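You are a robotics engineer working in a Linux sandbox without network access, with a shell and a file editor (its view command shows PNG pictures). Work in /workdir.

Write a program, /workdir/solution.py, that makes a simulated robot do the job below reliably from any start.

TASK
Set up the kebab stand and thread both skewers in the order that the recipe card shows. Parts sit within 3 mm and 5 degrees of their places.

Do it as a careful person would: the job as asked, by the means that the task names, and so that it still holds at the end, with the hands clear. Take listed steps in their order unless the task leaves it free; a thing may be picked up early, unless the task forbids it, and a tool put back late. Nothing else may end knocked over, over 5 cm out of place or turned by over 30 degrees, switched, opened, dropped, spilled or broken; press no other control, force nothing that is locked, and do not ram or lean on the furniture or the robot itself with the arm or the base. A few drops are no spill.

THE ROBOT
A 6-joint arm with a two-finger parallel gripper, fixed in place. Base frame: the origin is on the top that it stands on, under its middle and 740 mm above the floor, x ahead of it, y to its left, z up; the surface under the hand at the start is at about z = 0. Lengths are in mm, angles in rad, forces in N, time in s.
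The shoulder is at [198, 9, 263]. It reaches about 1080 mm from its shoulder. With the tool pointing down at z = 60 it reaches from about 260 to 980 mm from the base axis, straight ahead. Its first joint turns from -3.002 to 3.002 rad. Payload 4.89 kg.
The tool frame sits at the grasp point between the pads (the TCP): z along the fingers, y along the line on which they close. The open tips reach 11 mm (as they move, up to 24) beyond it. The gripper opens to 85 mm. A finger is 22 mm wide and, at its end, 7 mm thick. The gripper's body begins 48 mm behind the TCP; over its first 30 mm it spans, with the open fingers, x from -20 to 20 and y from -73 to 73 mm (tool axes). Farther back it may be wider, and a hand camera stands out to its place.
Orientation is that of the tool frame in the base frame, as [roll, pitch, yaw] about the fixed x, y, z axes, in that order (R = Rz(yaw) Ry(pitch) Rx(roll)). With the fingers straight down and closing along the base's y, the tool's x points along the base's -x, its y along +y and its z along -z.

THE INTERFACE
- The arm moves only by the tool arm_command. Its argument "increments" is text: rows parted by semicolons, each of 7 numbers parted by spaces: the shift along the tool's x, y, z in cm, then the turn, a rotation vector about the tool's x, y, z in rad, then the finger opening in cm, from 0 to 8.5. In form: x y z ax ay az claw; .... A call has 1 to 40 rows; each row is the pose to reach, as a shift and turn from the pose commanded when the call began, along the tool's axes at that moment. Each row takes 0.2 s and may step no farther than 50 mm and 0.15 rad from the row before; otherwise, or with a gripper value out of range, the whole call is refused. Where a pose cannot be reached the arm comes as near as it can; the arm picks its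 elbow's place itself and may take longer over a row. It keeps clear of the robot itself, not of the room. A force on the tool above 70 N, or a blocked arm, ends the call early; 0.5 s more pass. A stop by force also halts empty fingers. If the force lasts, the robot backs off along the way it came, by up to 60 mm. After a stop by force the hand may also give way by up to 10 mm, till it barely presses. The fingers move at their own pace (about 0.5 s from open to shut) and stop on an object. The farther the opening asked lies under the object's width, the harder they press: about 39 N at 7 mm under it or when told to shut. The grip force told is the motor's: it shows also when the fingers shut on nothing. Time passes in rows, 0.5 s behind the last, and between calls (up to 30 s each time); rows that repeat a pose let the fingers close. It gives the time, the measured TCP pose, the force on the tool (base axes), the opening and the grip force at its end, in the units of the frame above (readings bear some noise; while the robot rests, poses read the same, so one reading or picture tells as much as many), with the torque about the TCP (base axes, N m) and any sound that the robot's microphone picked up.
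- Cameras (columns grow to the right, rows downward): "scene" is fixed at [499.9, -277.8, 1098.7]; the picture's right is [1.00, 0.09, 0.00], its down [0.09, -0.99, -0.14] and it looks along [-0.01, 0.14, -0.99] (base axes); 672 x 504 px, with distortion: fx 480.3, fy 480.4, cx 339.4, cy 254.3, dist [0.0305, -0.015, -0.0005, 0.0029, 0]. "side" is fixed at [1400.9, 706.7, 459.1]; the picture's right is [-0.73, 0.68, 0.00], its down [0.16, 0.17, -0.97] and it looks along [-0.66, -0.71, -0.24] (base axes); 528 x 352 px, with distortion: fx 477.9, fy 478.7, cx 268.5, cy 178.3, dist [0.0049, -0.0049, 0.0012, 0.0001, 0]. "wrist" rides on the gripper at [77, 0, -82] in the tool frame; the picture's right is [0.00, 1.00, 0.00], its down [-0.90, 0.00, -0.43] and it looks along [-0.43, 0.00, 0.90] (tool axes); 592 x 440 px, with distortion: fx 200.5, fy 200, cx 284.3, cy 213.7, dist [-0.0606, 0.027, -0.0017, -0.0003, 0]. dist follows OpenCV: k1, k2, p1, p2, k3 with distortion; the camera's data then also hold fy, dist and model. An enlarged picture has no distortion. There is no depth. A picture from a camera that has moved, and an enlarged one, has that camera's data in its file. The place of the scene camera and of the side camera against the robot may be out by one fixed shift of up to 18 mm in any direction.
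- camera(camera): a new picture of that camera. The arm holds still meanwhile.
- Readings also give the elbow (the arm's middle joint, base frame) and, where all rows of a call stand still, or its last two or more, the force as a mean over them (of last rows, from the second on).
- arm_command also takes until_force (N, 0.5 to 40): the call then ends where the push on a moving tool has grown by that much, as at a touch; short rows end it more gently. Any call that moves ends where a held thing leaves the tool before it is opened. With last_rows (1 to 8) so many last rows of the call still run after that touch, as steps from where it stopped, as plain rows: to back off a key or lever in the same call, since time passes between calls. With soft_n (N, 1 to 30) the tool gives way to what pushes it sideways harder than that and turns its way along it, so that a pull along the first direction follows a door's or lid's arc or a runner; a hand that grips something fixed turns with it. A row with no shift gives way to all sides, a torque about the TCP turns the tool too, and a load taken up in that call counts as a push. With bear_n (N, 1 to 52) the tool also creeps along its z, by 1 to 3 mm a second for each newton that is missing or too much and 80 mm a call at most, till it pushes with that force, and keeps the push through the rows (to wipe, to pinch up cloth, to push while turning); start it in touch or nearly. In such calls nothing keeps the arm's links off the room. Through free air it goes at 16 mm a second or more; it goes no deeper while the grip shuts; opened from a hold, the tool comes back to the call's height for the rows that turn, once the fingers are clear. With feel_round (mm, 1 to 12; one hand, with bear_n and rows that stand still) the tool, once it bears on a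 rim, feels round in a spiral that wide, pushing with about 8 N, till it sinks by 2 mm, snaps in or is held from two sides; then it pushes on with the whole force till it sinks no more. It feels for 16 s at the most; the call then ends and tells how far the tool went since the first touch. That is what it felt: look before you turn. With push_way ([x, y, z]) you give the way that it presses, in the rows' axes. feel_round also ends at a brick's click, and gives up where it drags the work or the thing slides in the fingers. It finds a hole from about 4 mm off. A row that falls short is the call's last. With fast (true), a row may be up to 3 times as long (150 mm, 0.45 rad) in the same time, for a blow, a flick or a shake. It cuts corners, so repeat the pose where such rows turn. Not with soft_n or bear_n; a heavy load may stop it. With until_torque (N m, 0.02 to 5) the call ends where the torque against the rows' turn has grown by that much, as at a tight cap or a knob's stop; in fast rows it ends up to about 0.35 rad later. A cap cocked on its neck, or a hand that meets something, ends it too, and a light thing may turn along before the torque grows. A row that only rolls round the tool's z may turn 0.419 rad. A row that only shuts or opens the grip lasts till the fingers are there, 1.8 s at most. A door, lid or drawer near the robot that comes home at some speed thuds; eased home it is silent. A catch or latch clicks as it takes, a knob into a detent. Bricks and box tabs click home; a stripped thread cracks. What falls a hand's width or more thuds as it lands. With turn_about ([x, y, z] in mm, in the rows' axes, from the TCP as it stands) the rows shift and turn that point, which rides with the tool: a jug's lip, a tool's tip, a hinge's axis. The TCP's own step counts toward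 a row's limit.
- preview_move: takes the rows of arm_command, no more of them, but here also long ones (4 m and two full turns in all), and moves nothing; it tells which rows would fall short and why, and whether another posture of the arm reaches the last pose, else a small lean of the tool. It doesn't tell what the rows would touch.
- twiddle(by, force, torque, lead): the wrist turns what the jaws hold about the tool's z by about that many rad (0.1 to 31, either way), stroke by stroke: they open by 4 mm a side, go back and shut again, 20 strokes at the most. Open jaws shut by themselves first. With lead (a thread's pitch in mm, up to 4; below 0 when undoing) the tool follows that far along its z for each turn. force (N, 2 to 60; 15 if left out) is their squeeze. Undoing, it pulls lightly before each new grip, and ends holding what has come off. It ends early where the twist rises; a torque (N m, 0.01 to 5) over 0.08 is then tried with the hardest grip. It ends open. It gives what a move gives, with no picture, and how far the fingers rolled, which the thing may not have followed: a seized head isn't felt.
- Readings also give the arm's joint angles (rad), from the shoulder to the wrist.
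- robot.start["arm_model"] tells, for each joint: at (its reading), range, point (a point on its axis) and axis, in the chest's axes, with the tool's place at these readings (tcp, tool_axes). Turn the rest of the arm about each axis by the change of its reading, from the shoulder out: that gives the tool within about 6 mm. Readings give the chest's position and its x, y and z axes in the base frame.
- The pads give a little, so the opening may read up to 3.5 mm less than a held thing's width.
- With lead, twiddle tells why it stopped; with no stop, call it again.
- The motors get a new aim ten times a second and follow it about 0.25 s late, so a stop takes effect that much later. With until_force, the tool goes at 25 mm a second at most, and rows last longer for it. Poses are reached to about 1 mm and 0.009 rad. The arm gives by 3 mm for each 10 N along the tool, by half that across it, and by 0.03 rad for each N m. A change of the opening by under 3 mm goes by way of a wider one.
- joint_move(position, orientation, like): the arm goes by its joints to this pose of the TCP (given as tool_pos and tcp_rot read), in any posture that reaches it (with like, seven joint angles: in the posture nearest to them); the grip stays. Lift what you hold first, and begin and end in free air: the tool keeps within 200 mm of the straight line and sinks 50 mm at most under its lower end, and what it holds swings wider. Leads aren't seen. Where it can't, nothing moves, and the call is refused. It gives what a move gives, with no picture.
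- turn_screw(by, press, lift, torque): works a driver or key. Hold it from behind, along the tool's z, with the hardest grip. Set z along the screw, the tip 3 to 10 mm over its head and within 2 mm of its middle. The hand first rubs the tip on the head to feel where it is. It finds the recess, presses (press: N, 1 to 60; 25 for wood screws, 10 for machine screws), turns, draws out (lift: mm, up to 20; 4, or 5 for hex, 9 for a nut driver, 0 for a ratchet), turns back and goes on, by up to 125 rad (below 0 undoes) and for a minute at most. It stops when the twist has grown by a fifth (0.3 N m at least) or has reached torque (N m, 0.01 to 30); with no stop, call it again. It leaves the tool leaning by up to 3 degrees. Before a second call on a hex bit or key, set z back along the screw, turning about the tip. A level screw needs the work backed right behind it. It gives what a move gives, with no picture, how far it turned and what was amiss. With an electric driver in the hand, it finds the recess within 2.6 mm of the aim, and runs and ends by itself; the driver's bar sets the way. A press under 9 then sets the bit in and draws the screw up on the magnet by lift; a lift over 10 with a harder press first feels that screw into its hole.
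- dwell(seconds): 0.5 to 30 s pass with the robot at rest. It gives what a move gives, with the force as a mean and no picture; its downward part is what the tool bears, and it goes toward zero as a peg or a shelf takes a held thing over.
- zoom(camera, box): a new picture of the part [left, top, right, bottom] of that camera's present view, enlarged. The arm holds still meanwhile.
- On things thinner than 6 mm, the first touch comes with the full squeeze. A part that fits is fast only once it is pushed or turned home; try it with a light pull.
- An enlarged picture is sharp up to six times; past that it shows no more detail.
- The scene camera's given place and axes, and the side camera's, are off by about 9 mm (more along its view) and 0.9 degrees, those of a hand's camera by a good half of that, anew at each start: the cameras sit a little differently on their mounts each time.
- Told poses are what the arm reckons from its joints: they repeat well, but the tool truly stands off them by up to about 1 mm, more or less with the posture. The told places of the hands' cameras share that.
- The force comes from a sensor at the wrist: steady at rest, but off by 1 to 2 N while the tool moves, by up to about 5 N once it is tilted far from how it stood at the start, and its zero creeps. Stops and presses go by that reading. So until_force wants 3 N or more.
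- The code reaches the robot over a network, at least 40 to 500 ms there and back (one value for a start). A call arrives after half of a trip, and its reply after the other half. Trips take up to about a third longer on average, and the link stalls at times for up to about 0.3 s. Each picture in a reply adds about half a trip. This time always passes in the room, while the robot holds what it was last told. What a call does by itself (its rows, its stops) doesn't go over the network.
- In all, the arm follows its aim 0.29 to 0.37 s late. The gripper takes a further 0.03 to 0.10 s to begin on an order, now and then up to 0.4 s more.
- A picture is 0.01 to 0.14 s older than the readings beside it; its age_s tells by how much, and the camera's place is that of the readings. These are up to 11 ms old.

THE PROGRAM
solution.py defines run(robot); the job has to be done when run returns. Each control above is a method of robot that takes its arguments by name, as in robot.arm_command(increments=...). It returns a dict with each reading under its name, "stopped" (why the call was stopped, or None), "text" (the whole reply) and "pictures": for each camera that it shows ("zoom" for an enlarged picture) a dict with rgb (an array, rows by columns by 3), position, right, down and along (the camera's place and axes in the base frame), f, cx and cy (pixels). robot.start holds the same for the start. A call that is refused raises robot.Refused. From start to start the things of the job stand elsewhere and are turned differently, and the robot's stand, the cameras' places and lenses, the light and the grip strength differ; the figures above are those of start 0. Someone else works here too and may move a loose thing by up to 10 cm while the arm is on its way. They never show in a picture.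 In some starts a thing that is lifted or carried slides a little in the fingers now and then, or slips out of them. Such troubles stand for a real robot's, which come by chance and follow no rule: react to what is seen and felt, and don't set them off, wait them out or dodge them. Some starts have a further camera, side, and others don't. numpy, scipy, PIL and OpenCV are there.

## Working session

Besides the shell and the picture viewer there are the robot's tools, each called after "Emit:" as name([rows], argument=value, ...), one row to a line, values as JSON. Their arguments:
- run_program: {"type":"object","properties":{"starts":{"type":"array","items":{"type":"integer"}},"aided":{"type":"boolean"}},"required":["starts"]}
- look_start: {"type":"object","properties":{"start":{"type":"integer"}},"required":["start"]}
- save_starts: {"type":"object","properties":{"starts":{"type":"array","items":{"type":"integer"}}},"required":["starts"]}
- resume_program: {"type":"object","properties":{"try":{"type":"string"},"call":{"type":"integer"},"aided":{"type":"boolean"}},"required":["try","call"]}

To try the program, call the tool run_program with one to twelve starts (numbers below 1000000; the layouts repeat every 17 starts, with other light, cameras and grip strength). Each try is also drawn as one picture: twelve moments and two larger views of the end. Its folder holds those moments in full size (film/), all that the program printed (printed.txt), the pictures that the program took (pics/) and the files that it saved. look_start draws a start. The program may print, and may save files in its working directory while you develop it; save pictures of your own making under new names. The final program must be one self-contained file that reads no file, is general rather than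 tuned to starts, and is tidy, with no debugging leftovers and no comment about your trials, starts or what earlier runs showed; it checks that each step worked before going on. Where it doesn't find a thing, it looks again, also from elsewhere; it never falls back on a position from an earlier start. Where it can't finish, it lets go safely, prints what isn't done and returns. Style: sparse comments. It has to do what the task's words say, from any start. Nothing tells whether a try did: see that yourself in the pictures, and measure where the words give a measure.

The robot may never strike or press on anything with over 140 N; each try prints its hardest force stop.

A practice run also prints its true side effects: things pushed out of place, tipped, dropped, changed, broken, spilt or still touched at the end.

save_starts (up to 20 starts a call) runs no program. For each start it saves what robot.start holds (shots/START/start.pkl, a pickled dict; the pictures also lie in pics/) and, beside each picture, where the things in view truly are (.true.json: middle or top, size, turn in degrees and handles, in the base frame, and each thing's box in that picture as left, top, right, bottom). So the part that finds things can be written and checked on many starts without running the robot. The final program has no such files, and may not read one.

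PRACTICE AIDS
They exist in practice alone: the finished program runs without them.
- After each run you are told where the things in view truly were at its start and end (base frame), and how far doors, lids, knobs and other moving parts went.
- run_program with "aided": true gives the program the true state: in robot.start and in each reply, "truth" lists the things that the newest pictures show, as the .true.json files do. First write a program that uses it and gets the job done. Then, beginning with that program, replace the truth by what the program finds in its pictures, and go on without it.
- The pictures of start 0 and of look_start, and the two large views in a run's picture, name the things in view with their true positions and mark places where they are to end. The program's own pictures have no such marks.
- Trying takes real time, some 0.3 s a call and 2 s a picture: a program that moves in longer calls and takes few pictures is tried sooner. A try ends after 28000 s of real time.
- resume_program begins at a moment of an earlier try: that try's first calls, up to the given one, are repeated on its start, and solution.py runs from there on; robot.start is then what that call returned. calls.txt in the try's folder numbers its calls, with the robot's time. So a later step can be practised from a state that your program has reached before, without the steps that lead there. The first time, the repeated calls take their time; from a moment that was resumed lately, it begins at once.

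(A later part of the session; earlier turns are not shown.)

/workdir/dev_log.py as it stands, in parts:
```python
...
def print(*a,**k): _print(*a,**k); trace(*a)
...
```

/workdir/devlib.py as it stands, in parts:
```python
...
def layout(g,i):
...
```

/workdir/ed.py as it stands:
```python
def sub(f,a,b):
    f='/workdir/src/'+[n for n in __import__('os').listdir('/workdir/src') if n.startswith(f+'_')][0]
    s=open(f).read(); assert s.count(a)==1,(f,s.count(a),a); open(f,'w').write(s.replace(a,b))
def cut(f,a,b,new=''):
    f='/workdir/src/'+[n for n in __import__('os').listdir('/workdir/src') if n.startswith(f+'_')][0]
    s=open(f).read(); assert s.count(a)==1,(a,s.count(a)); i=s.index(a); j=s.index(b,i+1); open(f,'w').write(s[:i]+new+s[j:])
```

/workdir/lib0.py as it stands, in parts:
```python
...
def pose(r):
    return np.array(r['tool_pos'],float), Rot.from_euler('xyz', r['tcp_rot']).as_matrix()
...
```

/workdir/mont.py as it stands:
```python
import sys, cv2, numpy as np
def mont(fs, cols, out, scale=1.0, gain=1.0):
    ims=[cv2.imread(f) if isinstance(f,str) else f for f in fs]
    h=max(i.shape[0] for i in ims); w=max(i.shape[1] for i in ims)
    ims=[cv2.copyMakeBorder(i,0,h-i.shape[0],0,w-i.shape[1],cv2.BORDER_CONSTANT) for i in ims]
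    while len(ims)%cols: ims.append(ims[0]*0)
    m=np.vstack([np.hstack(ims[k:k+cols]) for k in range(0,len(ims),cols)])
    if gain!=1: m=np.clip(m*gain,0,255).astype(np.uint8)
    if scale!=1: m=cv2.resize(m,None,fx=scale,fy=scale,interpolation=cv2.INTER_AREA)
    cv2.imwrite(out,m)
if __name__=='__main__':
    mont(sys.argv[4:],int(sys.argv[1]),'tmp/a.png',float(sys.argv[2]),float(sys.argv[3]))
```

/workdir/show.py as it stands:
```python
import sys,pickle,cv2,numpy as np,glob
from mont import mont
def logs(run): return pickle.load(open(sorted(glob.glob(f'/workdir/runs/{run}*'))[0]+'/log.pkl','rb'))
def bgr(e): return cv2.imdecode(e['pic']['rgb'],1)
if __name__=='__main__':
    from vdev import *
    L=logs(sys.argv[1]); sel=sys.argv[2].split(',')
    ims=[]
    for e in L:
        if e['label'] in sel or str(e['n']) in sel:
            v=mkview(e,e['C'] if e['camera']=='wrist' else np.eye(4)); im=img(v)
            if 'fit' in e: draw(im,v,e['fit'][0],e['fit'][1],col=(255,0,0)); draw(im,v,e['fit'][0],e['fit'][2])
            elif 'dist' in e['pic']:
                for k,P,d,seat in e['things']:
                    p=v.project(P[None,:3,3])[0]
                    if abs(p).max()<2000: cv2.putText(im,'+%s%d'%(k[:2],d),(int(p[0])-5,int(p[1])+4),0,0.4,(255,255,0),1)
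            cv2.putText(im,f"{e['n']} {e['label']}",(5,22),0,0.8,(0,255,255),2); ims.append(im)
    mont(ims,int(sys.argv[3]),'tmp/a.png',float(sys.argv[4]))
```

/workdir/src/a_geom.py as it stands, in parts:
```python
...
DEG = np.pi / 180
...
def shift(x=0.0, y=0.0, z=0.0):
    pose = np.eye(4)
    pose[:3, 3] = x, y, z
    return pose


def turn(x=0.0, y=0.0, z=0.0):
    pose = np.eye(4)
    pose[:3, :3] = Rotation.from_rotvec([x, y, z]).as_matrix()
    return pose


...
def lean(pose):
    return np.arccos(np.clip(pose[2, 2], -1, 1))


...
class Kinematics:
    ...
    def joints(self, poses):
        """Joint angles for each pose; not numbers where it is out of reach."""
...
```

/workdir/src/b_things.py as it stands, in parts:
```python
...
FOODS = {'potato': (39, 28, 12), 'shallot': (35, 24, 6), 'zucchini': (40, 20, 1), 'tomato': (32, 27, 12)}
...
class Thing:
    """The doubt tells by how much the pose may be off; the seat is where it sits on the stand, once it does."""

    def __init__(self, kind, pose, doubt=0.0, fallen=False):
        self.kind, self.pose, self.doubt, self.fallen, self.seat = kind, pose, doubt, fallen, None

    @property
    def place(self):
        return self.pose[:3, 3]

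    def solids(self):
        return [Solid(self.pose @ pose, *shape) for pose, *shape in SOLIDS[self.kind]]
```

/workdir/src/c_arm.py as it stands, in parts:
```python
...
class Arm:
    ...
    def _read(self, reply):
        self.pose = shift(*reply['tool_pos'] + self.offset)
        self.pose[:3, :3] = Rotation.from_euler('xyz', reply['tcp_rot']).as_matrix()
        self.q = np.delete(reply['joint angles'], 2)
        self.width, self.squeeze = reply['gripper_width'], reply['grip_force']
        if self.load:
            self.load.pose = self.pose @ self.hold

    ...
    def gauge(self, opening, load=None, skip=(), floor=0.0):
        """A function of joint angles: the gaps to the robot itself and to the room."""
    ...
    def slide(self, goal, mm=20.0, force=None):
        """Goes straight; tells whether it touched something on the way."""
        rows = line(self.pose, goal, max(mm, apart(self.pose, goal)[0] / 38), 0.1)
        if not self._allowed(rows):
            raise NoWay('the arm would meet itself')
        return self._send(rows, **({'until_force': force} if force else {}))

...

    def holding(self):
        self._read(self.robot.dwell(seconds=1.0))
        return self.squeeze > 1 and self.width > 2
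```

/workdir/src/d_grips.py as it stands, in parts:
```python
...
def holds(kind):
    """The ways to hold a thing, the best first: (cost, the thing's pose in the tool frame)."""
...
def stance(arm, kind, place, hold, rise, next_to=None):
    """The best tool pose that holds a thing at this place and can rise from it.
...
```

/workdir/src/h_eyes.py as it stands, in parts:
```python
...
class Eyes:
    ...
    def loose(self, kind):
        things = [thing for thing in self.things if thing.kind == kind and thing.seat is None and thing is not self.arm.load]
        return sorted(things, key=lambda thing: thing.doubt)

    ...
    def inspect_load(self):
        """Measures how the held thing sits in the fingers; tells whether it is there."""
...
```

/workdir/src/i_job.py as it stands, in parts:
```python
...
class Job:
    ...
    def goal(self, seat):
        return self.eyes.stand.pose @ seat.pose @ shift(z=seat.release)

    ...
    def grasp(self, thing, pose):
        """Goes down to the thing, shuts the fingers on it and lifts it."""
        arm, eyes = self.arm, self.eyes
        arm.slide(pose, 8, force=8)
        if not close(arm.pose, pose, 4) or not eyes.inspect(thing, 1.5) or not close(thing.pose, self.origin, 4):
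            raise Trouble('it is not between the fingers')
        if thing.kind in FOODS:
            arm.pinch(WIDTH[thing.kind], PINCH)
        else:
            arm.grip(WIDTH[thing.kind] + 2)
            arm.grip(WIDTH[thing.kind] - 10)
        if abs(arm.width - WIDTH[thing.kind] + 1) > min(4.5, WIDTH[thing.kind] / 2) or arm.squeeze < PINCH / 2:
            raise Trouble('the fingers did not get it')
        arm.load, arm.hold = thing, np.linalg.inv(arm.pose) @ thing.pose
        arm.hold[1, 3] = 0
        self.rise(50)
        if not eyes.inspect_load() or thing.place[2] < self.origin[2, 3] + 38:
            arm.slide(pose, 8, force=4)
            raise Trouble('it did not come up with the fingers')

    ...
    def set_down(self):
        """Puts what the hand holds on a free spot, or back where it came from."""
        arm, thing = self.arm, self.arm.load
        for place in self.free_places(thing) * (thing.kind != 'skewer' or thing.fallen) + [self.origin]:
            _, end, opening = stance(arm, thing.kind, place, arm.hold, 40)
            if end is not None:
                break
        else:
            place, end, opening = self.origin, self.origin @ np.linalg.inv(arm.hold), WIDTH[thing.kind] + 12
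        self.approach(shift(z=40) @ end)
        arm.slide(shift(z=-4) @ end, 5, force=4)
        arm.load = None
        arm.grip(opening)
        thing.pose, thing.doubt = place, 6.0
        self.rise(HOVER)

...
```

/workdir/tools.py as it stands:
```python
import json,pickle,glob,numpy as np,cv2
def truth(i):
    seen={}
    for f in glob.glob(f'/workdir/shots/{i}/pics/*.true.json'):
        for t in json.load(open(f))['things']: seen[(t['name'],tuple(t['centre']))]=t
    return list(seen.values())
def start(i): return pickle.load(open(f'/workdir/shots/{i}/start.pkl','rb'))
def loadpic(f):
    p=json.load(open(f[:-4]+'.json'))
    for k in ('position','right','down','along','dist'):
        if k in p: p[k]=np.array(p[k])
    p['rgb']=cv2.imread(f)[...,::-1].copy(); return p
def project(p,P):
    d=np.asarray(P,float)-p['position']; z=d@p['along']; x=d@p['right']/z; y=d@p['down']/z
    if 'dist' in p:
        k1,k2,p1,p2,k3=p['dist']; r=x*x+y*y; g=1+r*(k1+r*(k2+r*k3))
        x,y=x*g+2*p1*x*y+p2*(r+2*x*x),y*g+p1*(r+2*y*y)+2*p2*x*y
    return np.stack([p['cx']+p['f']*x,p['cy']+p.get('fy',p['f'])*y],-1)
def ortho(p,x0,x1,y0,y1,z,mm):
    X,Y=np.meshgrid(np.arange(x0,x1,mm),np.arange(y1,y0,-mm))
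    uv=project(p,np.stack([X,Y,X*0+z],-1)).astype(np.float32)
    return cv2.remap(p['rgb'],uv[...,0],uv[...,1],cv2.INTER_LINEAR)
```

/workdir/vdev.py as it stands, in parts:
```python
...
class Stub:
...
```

View /workdir/tmp/a.png

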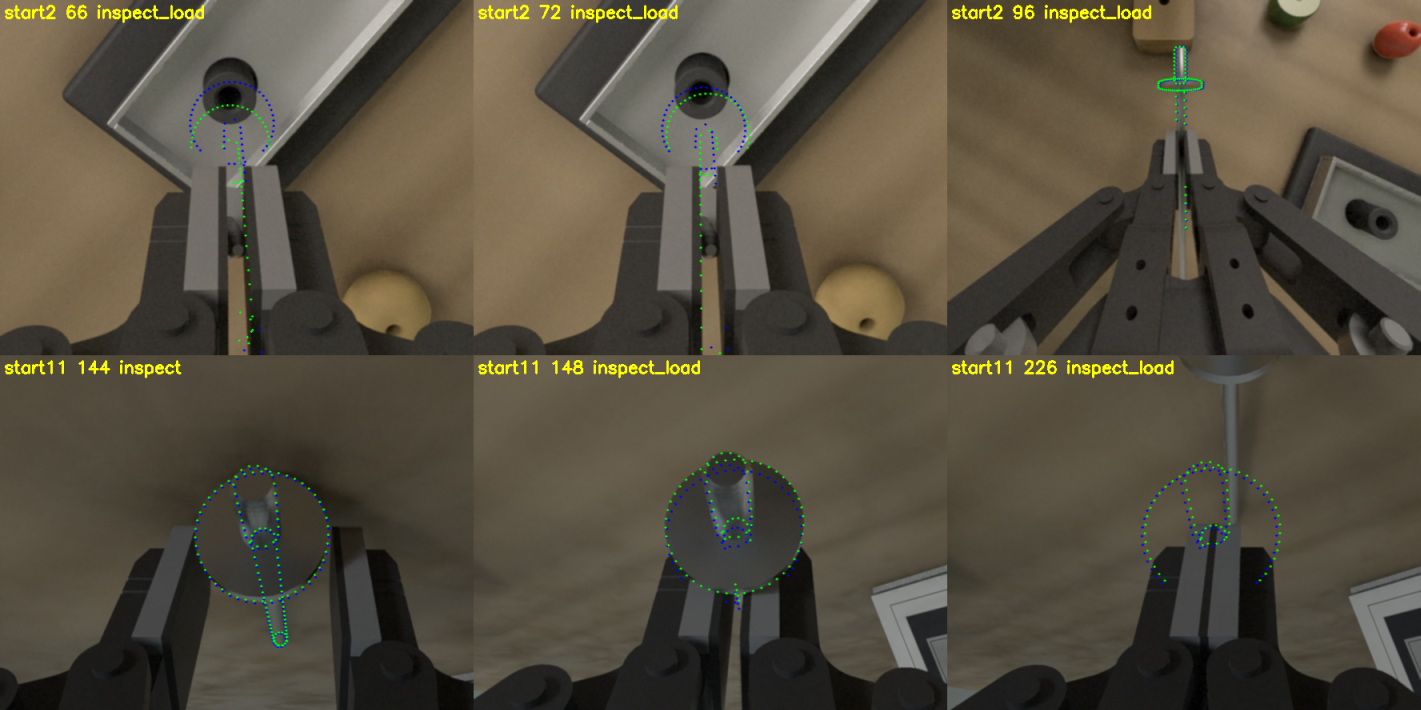

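```bash
cd /workdir && python - <<'E'
from ed import *
sub('i',"stance(arm, thing.kind, place, arm.hold, 40)","stance(arm, thing.kind, shift(z=4) @ place, arm.hold, 40)")
sub('i',"arm.slide(shift(z=-4) @ end, 5, force=4)","arm.slide(shift(z=-6) @ end, 5, force=4)")
sub('c',"""    def holding(self):
        self._read(self.robot.dwell(seconds=1.0))
        return self.squeeze > 1 and self.width > 2""","""    @property
    def filled(self):
        return self.squeeze > 1 and self.width > 2

    def holding(self):
        self._read(self.robot.dwell(seconds=1.0))
        return self.filled""")
sub('i',"if not eyes.inspect_load() or thing.place[2]","if not arm.filled or not eyes.inspect_load() or thing.place[2]")
E
cat plantest2.py; python -c "
from tools import *
for t in truth(10): print(t['name'],t['centre'],t.get('yaw'))
"; python mont.py 2 1.2 1 shots/10/pics/000_scene.png shots/10/pics/000_side.png 2>&1 | tail -1; ls shots/10/pics shots/27/pics
```

```text
# offline: whole job through the planner on true layouts
from vdev import *
from tools import start
from devlib import layout
import sys
def sim(i,noise=0):
    rob=Stub(); rob.start=start(i); job=Job(rob); arm=job.arm; rng=np.random.default_rng(i)
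    arm.things+=layout(g,i); t0=time.time(); out=[]
    def jump(p):
        path=arm.route(p,1500); arm.pose=p; arm.q=arm.kin.joints(p)[0]; return len(path)
    arm.pose=shift(z=100)@arm.pose; arm.q=arm.kin.joints(arm.pose)[0]
    for seat in seats(FOODS):
        try:
            st,t=min([(choose_grip(arm,t,job.goal(seat),seat.rise),t) for t in job.eyes.loose(seat.kind)],key=lambda a:a[0].cost)
            if st.pose is None: raise NoWay('no room')
            arm.width=arm.opening=st.opening; n=jump(shift(z=HOVER)@st.pose); q1=arm.q[0]
            arm.load,arm.hold=t,np.linalg.inv(st.pose)@t.pose; arm.width=WIDTH[t.kind]
            if t.kind in FOODS: arm.hold=shift(*rng.normal(size=3)*[1,0,1.5])@arm.hold@turn(*rng.normal(size=3)*.03)
            en=stance(arm,t.kind,job.goal(seat),arm.hold,seat.rise)
            if en.pose is None: raise NoWay('no room to set')
            m=jump(shift(z=seat.rise)@en.pose)
            out.append('%s c%.0f t%.0f%s%s'%(t.kind[:2],st.cost,180-lean(st.pose)/DEG,'' if max(n,m)<=4 else ' rrt',' FAR' if q1<MAST_SWING else ''))
        except Trouble as x: out.append('%s **%s**'%(seat.kind[:2],x))
        arm.load=None; t.seat=seat.pose; t.pose=job.eyes.stand.pose@seat.pose
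    print(i,'|'.join(out),'%.0fs'%(time.time()-t0),flush=True)
if __name__=='__main__':
    for i in [int(a) for a in sys.argv[1:]] or range(17): sim(i)
iron kebab stand [147.0, -284.0, 18.0] 140.0
drip trough [-82.0, -353.0, 9.0] 43.0
steel skewer [-164.0, -242.0, 77.0] 133.0
baby potato [34.0, -616.0, 14.0] 125.0
shallot chunk [82.0, -573.0, 12.0] -68.0
zucchini round [121.0, -660.0, 20.0] 70.0
cherry tomato [231.0, -818.0, 14.0] -101.0
steel skewer [-223.0, -296.0, 77.0] 133.0
baby potato [299.0, -619.0, 24.0] -32.0
shallot chunk [45.0, -504.0, 12.0] 92.0
zucchini round [334.0, -566.0, 20.0] 51.0
cherry tomato [79.0, -403.0, 14.0] 52.0
shots/10/pics:
000_scene.json
000_scene.png
000_scene.true.json
000_side.json
000_side.png
000_side.true.json
000_wrist.json
000_wrist.png
000_wrist.true.json

shots/27/pics:
000_scene.json
000_scene.png
000_scene.true.json
000_side.json
000_side.png
000_side.true.json
000_wrist.json
000_wrist.png
000_wrist.true.json
```

View /workdir/tmp/a.png

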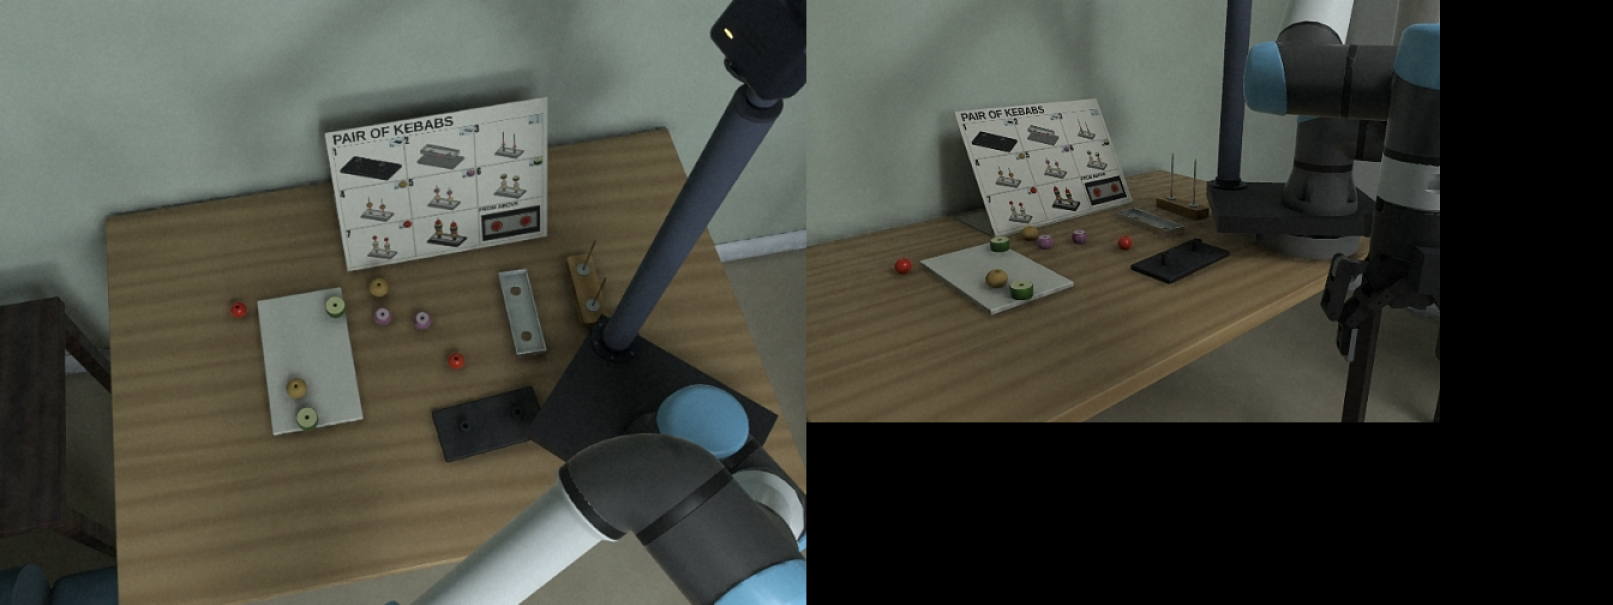

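```bash
cd /workdir && python -c "
from tools import *
s=start(10); m=s['arm_model']
for k in m: print(k,m[k])
print(s['joint angles'],s['tool_pos'])
s=start(0); print(s['joint angles'],s['tool_pos'])
for i in range(17):
    T={t['name'][:12]:t['centre'] for t in truth(i)}; print(i,start(i)['tool_pos'],[ (k,v[:2]) for k,v in T.items() if k[:4] in('iron','drip','stee')])
"; cat chkself.py | head -30; ls runs | head -30
```

```text
at [-0.36093, 0.57823, 0.0, 1.59296, 2.17224, 1.57062, -0.36076]
range [[-2.96706, 2.96706], [-1.65806, 1.95477], [0.0, 0.0], [0.03491, 2.86234], [-1.15192, 4.76475], [-2.96706, 2.96706], [-3.05433, 3.05433]]
point [[60.0, 0.0, 0.0], [108.7, 129.1, 0.0], [108.7, 129.1, 0.0], [279.8, -75.5, 356.0], [582.4, -189.7, 134.5], [627.2, -70.9, 134.5], [720.9, -106.2, 34.6]]
axis [[0.0, 0.0, 1.0], [0.3532, 0.9356, 0.0], [0.0, 0.0, 0.0], [0.3532, 0.9356, 0.0], [-0.3532, -0.9356, 0.0], [-0.9356, 0.3532, -0.0011], [0.0011, -0.0003, -1.0]]
slides [False, False, False, False, False, False, False]
tcp [721.0, -106.3, -107.4]
tool_axes [[-1.0, 0.0001, -0.0011], [0.0001, 1.0, -0.0003], [0.0011, -0.0003, -1.0]]
[-0.361, 0.578, 0.0, 1.593, 2.173, 1.571, -0.361] [721.1, -106.2, 155.5]
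[-1.508, -0.087, 0.0, 2.093, 2.007, 1.571, -1.508] [219.9, -409.6, 279.0]
0 [219.9, -409.6, 279.0] [('iron kebab s', [378.0, -369.0]), ('drip trough', [419.0, -119.0]), ('steel skewer', [186.0, -277.0])]
1 [213.9, -528.1, 297.9] [('iron kebab s', [338.0, -308.0]), ('drip trough', [218.0, -257.0]), ('steel skewer', [115.0, -452.0])]
2 [519.4, -342.9, 346.2] [('iron kebab s', [473.0, -275.0]), ('drip trough', [244.0, -347.0]), ('steel skewer', [215.0, -190.0])]
3 [183.2, -437.5, 330.1] [('iron kebab s', [345.0, -308.0]), ('drip trough', [321.0, -105.0]), ('steel skewer', [239.0, -30.0])]
4 [314.6, -497.1, 261.4] [('iron kebab s', [341.0, -365.0]), ('drip trough', [496.0, -147.0]), ('steel skewer', [256.0, -251.0])]
5 [596.2, 106.0, 345.2] [('iron kebab s', [496.0, -138.0]), ('drip trough', [295.0, -109.0]), ('steel skewer', [168.0, -213.0])]
6 [527.8, 16.7, 318.8] [('iron kebab s', [434.0, -168.0]), ('drip trough', [262.0, -349.0]), ('steel skewer', [165.0, -249.0])]
7 [490.8, -10.8, 238.9] [('iron kebab s', [499.0, -240.0]), ('drip trough', [301.0, -229.0]), ('steel skewer', [175.0, -203.0])]
8 [395.0, -347.9, 306.8] [('iron kebab s', [431.0, -278.0]), ('drip trough', [499.0, -22.0]), ('steel skewer', [207.0, -209.0])]
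9 [314.7, 366.8, 262.6] [('iron kebab s', [93.0, 430.0]), ('drip trough', [300.0, 480.0]), ('steel skewer', [296.0, 125.0])]
10 [721.1, -106.2, 155.5] [('iron kebab s', [147.0, -284.0]), ('drip trough', [-82.0, -353.0]), ('steel skewer', [-223.0, -296.0])]
11 [131.8, -464.6, 253.4] [('iron kebab s', [198.0, -496.0]), ('drip trough', [91.0, -392.0]), ('steel skewer', [-90.0, -300.0])]
12 [354.2, -498.5, 282.5] [('iron kebab s', [496.0, -131.0]), ('drip trough', [307.0, -292.0]), ('steel skewer', [192.0, -287.0])]
13 [581.1, -203.4, 319.9] [('iron kebab s', [477.0, -128.0]), ('drip trough', [297.0, -280.0]), ('steel skewer', [202.0, -220.0])]
14 [584.7, 115.9, 293.0] [('iron kebab s', [453.0, -279.0]), ('drip trough', [277.0, -267.0]), ('steel skewer', [173.0, -432.0])]
15 [-50.3, 452.1, 342.1] [('iron kebab s', [288.0, 510.0]), ('drip trough', [362.0, 72.0]), ('steel skewer', [199.0, 193.0])]
16 [516.7, 113.2, 248.8] [('iron kebab s', [492.0, -189.0]), ('drip trough', [320.0, -190.0]), ('steel skewer', [156.0, -251.0])]
import pickle,re,numpy as np,collections,glob,sys
exec(open('src/a_geom.py').read())
from tools import start
k=Kinematics(start(10)); hb=hand_balls(85)
def gap(q):
    P,c,r=k.arm_balls(q); return k.self_gap(q,(c,r),(apply(P,hb[:,:3]),hb[:,3]))
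free=[];bnd=[];why=collections.Counter()
for f in ('runs/007_start1/prev.pkl','runs/009_start10/prev.pkl'):
  for qs,t in pickle.load(open(f,'rb')):
    m=re.search(r'\(row (\d+): ([^;]*);',t)
    if not m: free+=list(qs); continue
    n=int(m.group(1))-1; why[m.group(2)]+=1
    free+=list(qs[:n])
    if 'meet' in m.group(2) and n>0: bnd.append((qs[n-1],qs[n]))
print(why)
gf=gap(np.array(free)); gf=gf[gf>-100]
print('free',len(gf),[(t,int((gf<t).sum())) for t in (-40,-30,-20,-10,0,10)])
res=[]
for a,b in bnd:
    g=gap(a+(b-a)*np.linspace(0,1,6)[:,None]).min(); res.append(g)
res=np.array(res); print('blocked',len(res),[(t,int((res>t).sum())) for t in (-20,-10,0,10,20,40)])
for (a,b),g in zip(bnd,res):
    if g>0:
        P,c,r=k.arm_balls(b[None]); C=np.vstack([c[0],apply(P,hb[:,:3])[0]]); R=np.r_[r,hb[:,3]]
        d=np.hypot(C[:,0]+89,C[:,1]+171)-R; d[C[:,2]-R>1050]=999; i=d.argmin()
        print(b.round(2),round(g),'nearest to mast axis: ball',i,C[i].round(),R[i],round(d[i]))
002_start3
003_start3
004_start3
005_start1
006_start1
007_start1
008_start10
009_start10
012_start22
013_start17
013_start20
013_start21
013_start25
013_start26
013_start28
014_start22
015_start22
016_start17
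016_start21
016_start28
017_start1
017_start17
017_start2
017_start28
018_start0
018_start17
018_start2
018_start21
018_start28
018_start4
```

```bash
cd /workdir && cat > tmp/t36.py <<'E'
import sys; sys.path.insert(0,'/workdir')
from vdev import *
from tools import start
from devlib import layout
rob=Stub(); rob.start=start(10); job=Job(rob); arm=job.arm; arm.things+=layout(g,10)
print([(t.kind,t.place.round(),round(np.degrees(np.arctan2(t.pose[1,0],t.pose[0,0])))) for t in arm.things if t.kind not in FOODS])
for t in job.eyes.loose('skewer'):
    rows=[]
    for cost,hold in holds('skewer'):
        poses=np.array([t.pose@turn(z=s*DEG) for s in range(0,360,5)])@np.linalg.inv(hold)
        q=arm.kin.joints(np.array([shift(z=z)@poses for z in np.linspace(0,70,5)]))
        own,room=[x.reshape(5,-1).min(0) for x in arm.gauge(19,skip=[t])(q)]
        for side,m in (('near',(q[:72,0]>-2.3)&(q[:72,0]<0)),('far',q[:72,0]<-2.3),('round',q[:72,0]>0)):
            v=np.where(m&(room>3),own,-100); k=v.argmax()
            if v[k]>0: rows.append((side,-v[k],'%s cost %.1f lean %.0f own %.0f room %.0f n %d q %s there %s'%(side,cost,180-lean(poses[k])/DEG,v[k],room[k],(v>0).sum(),q[k],[round(stance(arm,'skewer',job.goal(s),hold,s.rise).cost,1) for s in job.open[1:3]])))
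    print(t.place)
    for side in ('near','far','round'):
        for r in sorted(r for r in rows if r[0]==side)[:4]: print('  ',r[2])
E
python tmp/t36.py; timeout 500 python plantest2.py 10
```

```text
[('stand', array([ 147., -284.,    0.]), 140), ('trough', array([ -82., -353.,    0.]), 43), ('skewer', array([-164., -242.,   26.]), 0), ('skewer', array([-223., -296.,   26.]), 0), ('holder', array([-194., -269.,    0.]), -138), ('card', array([-102., -566.,    0.]), 136), ('board', array([ 255., -662.,    0.]), 47)]
[-164.  -242.    26.5]
   far cost 3.4 lean 36 own 3 room 14 n 2 q [-2.9   0.18  2.25  1.83  1.38 -2.87] there [np.float64(2.3), np.float64(2.8)]
[-223.  -296.    26.5]
   far cost 2.6 lean 24 own 13 room 41 n 6 q [-2.88  0.16  2.29  2.17  1.25 -2.31] there [np.float64(2.5), np.float64(3.1)]
   far cost 2.6 lean 24 own 8 room 37 n 3 q [-2.9   0.17  2.31  2.23  1.24 -2.25] there [np.float64(2.5), np.float64(3.1)]
   far cost 1.8 lean 12 own 7 room 49 n 6 q [-2.74  0.17  2.28  2.27  1.46 -2.58] there [np.float64(2.8), np.float64(3.8)]
   far cost 0.8 lean 12 own 6 room 44 n 6 q [-2.74  0.2   2.29  2.31  1.46 -2.58] there [np.float64(2.8), np.float64(3.9)]
10 tr **no room**|sk **no free path**|sk **no free path**|po c7 t0|po c7 t30|sh c5 t15|sh c6 t30|zu c4 t0|zu c8 t15|to c5 t15|to c8 t15 79s
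```

```bash
cd /workdir; ls; wc -l src/*.py; cat build.sh
```

```text
build.sh
chkself.py
dev_log.py
dev_truth.py
devlib.py
ed.py
fitself.py
kin.py
lib0.py
mont.py
old
pics
plantest.py
plantest2.py
regress.py
runs
shots
show.py
solution.py
src
start0
sumrun.sh
tmp
tools.py
vdev.py
  246 src/a_geom.py
   45 src/b_things.py
  203 src/c_arm.py
   76 src/d_grips.py
   50 src/e_view.py
  195 src/f_fit.py
  137 src/g_find.py
   69 src/gs_stray.py
  348 src/h_eyes.py
  236 src/i_job.py
 1605 total
#!/bin/bash
# ./build.sh final | ./build.sh ["'trough','skewer'"]  (kinds that the dev wrapper drops once)
cd /workdir; if [ "$1" = final ]; then cat src/*.py > solution.py; else cat src/*.py dev_log.py | sed "s/^DROP=\[\]/DROP=[$1]/; s/^STOP=99/STOP=${2:-99}/" > solution.py; fi; python -c "import ast;ast.parse(open('/workdir/solution.py').read())"; python -m pyflakes solution.py 2>/dev/null | head; wc -l solution.py
```

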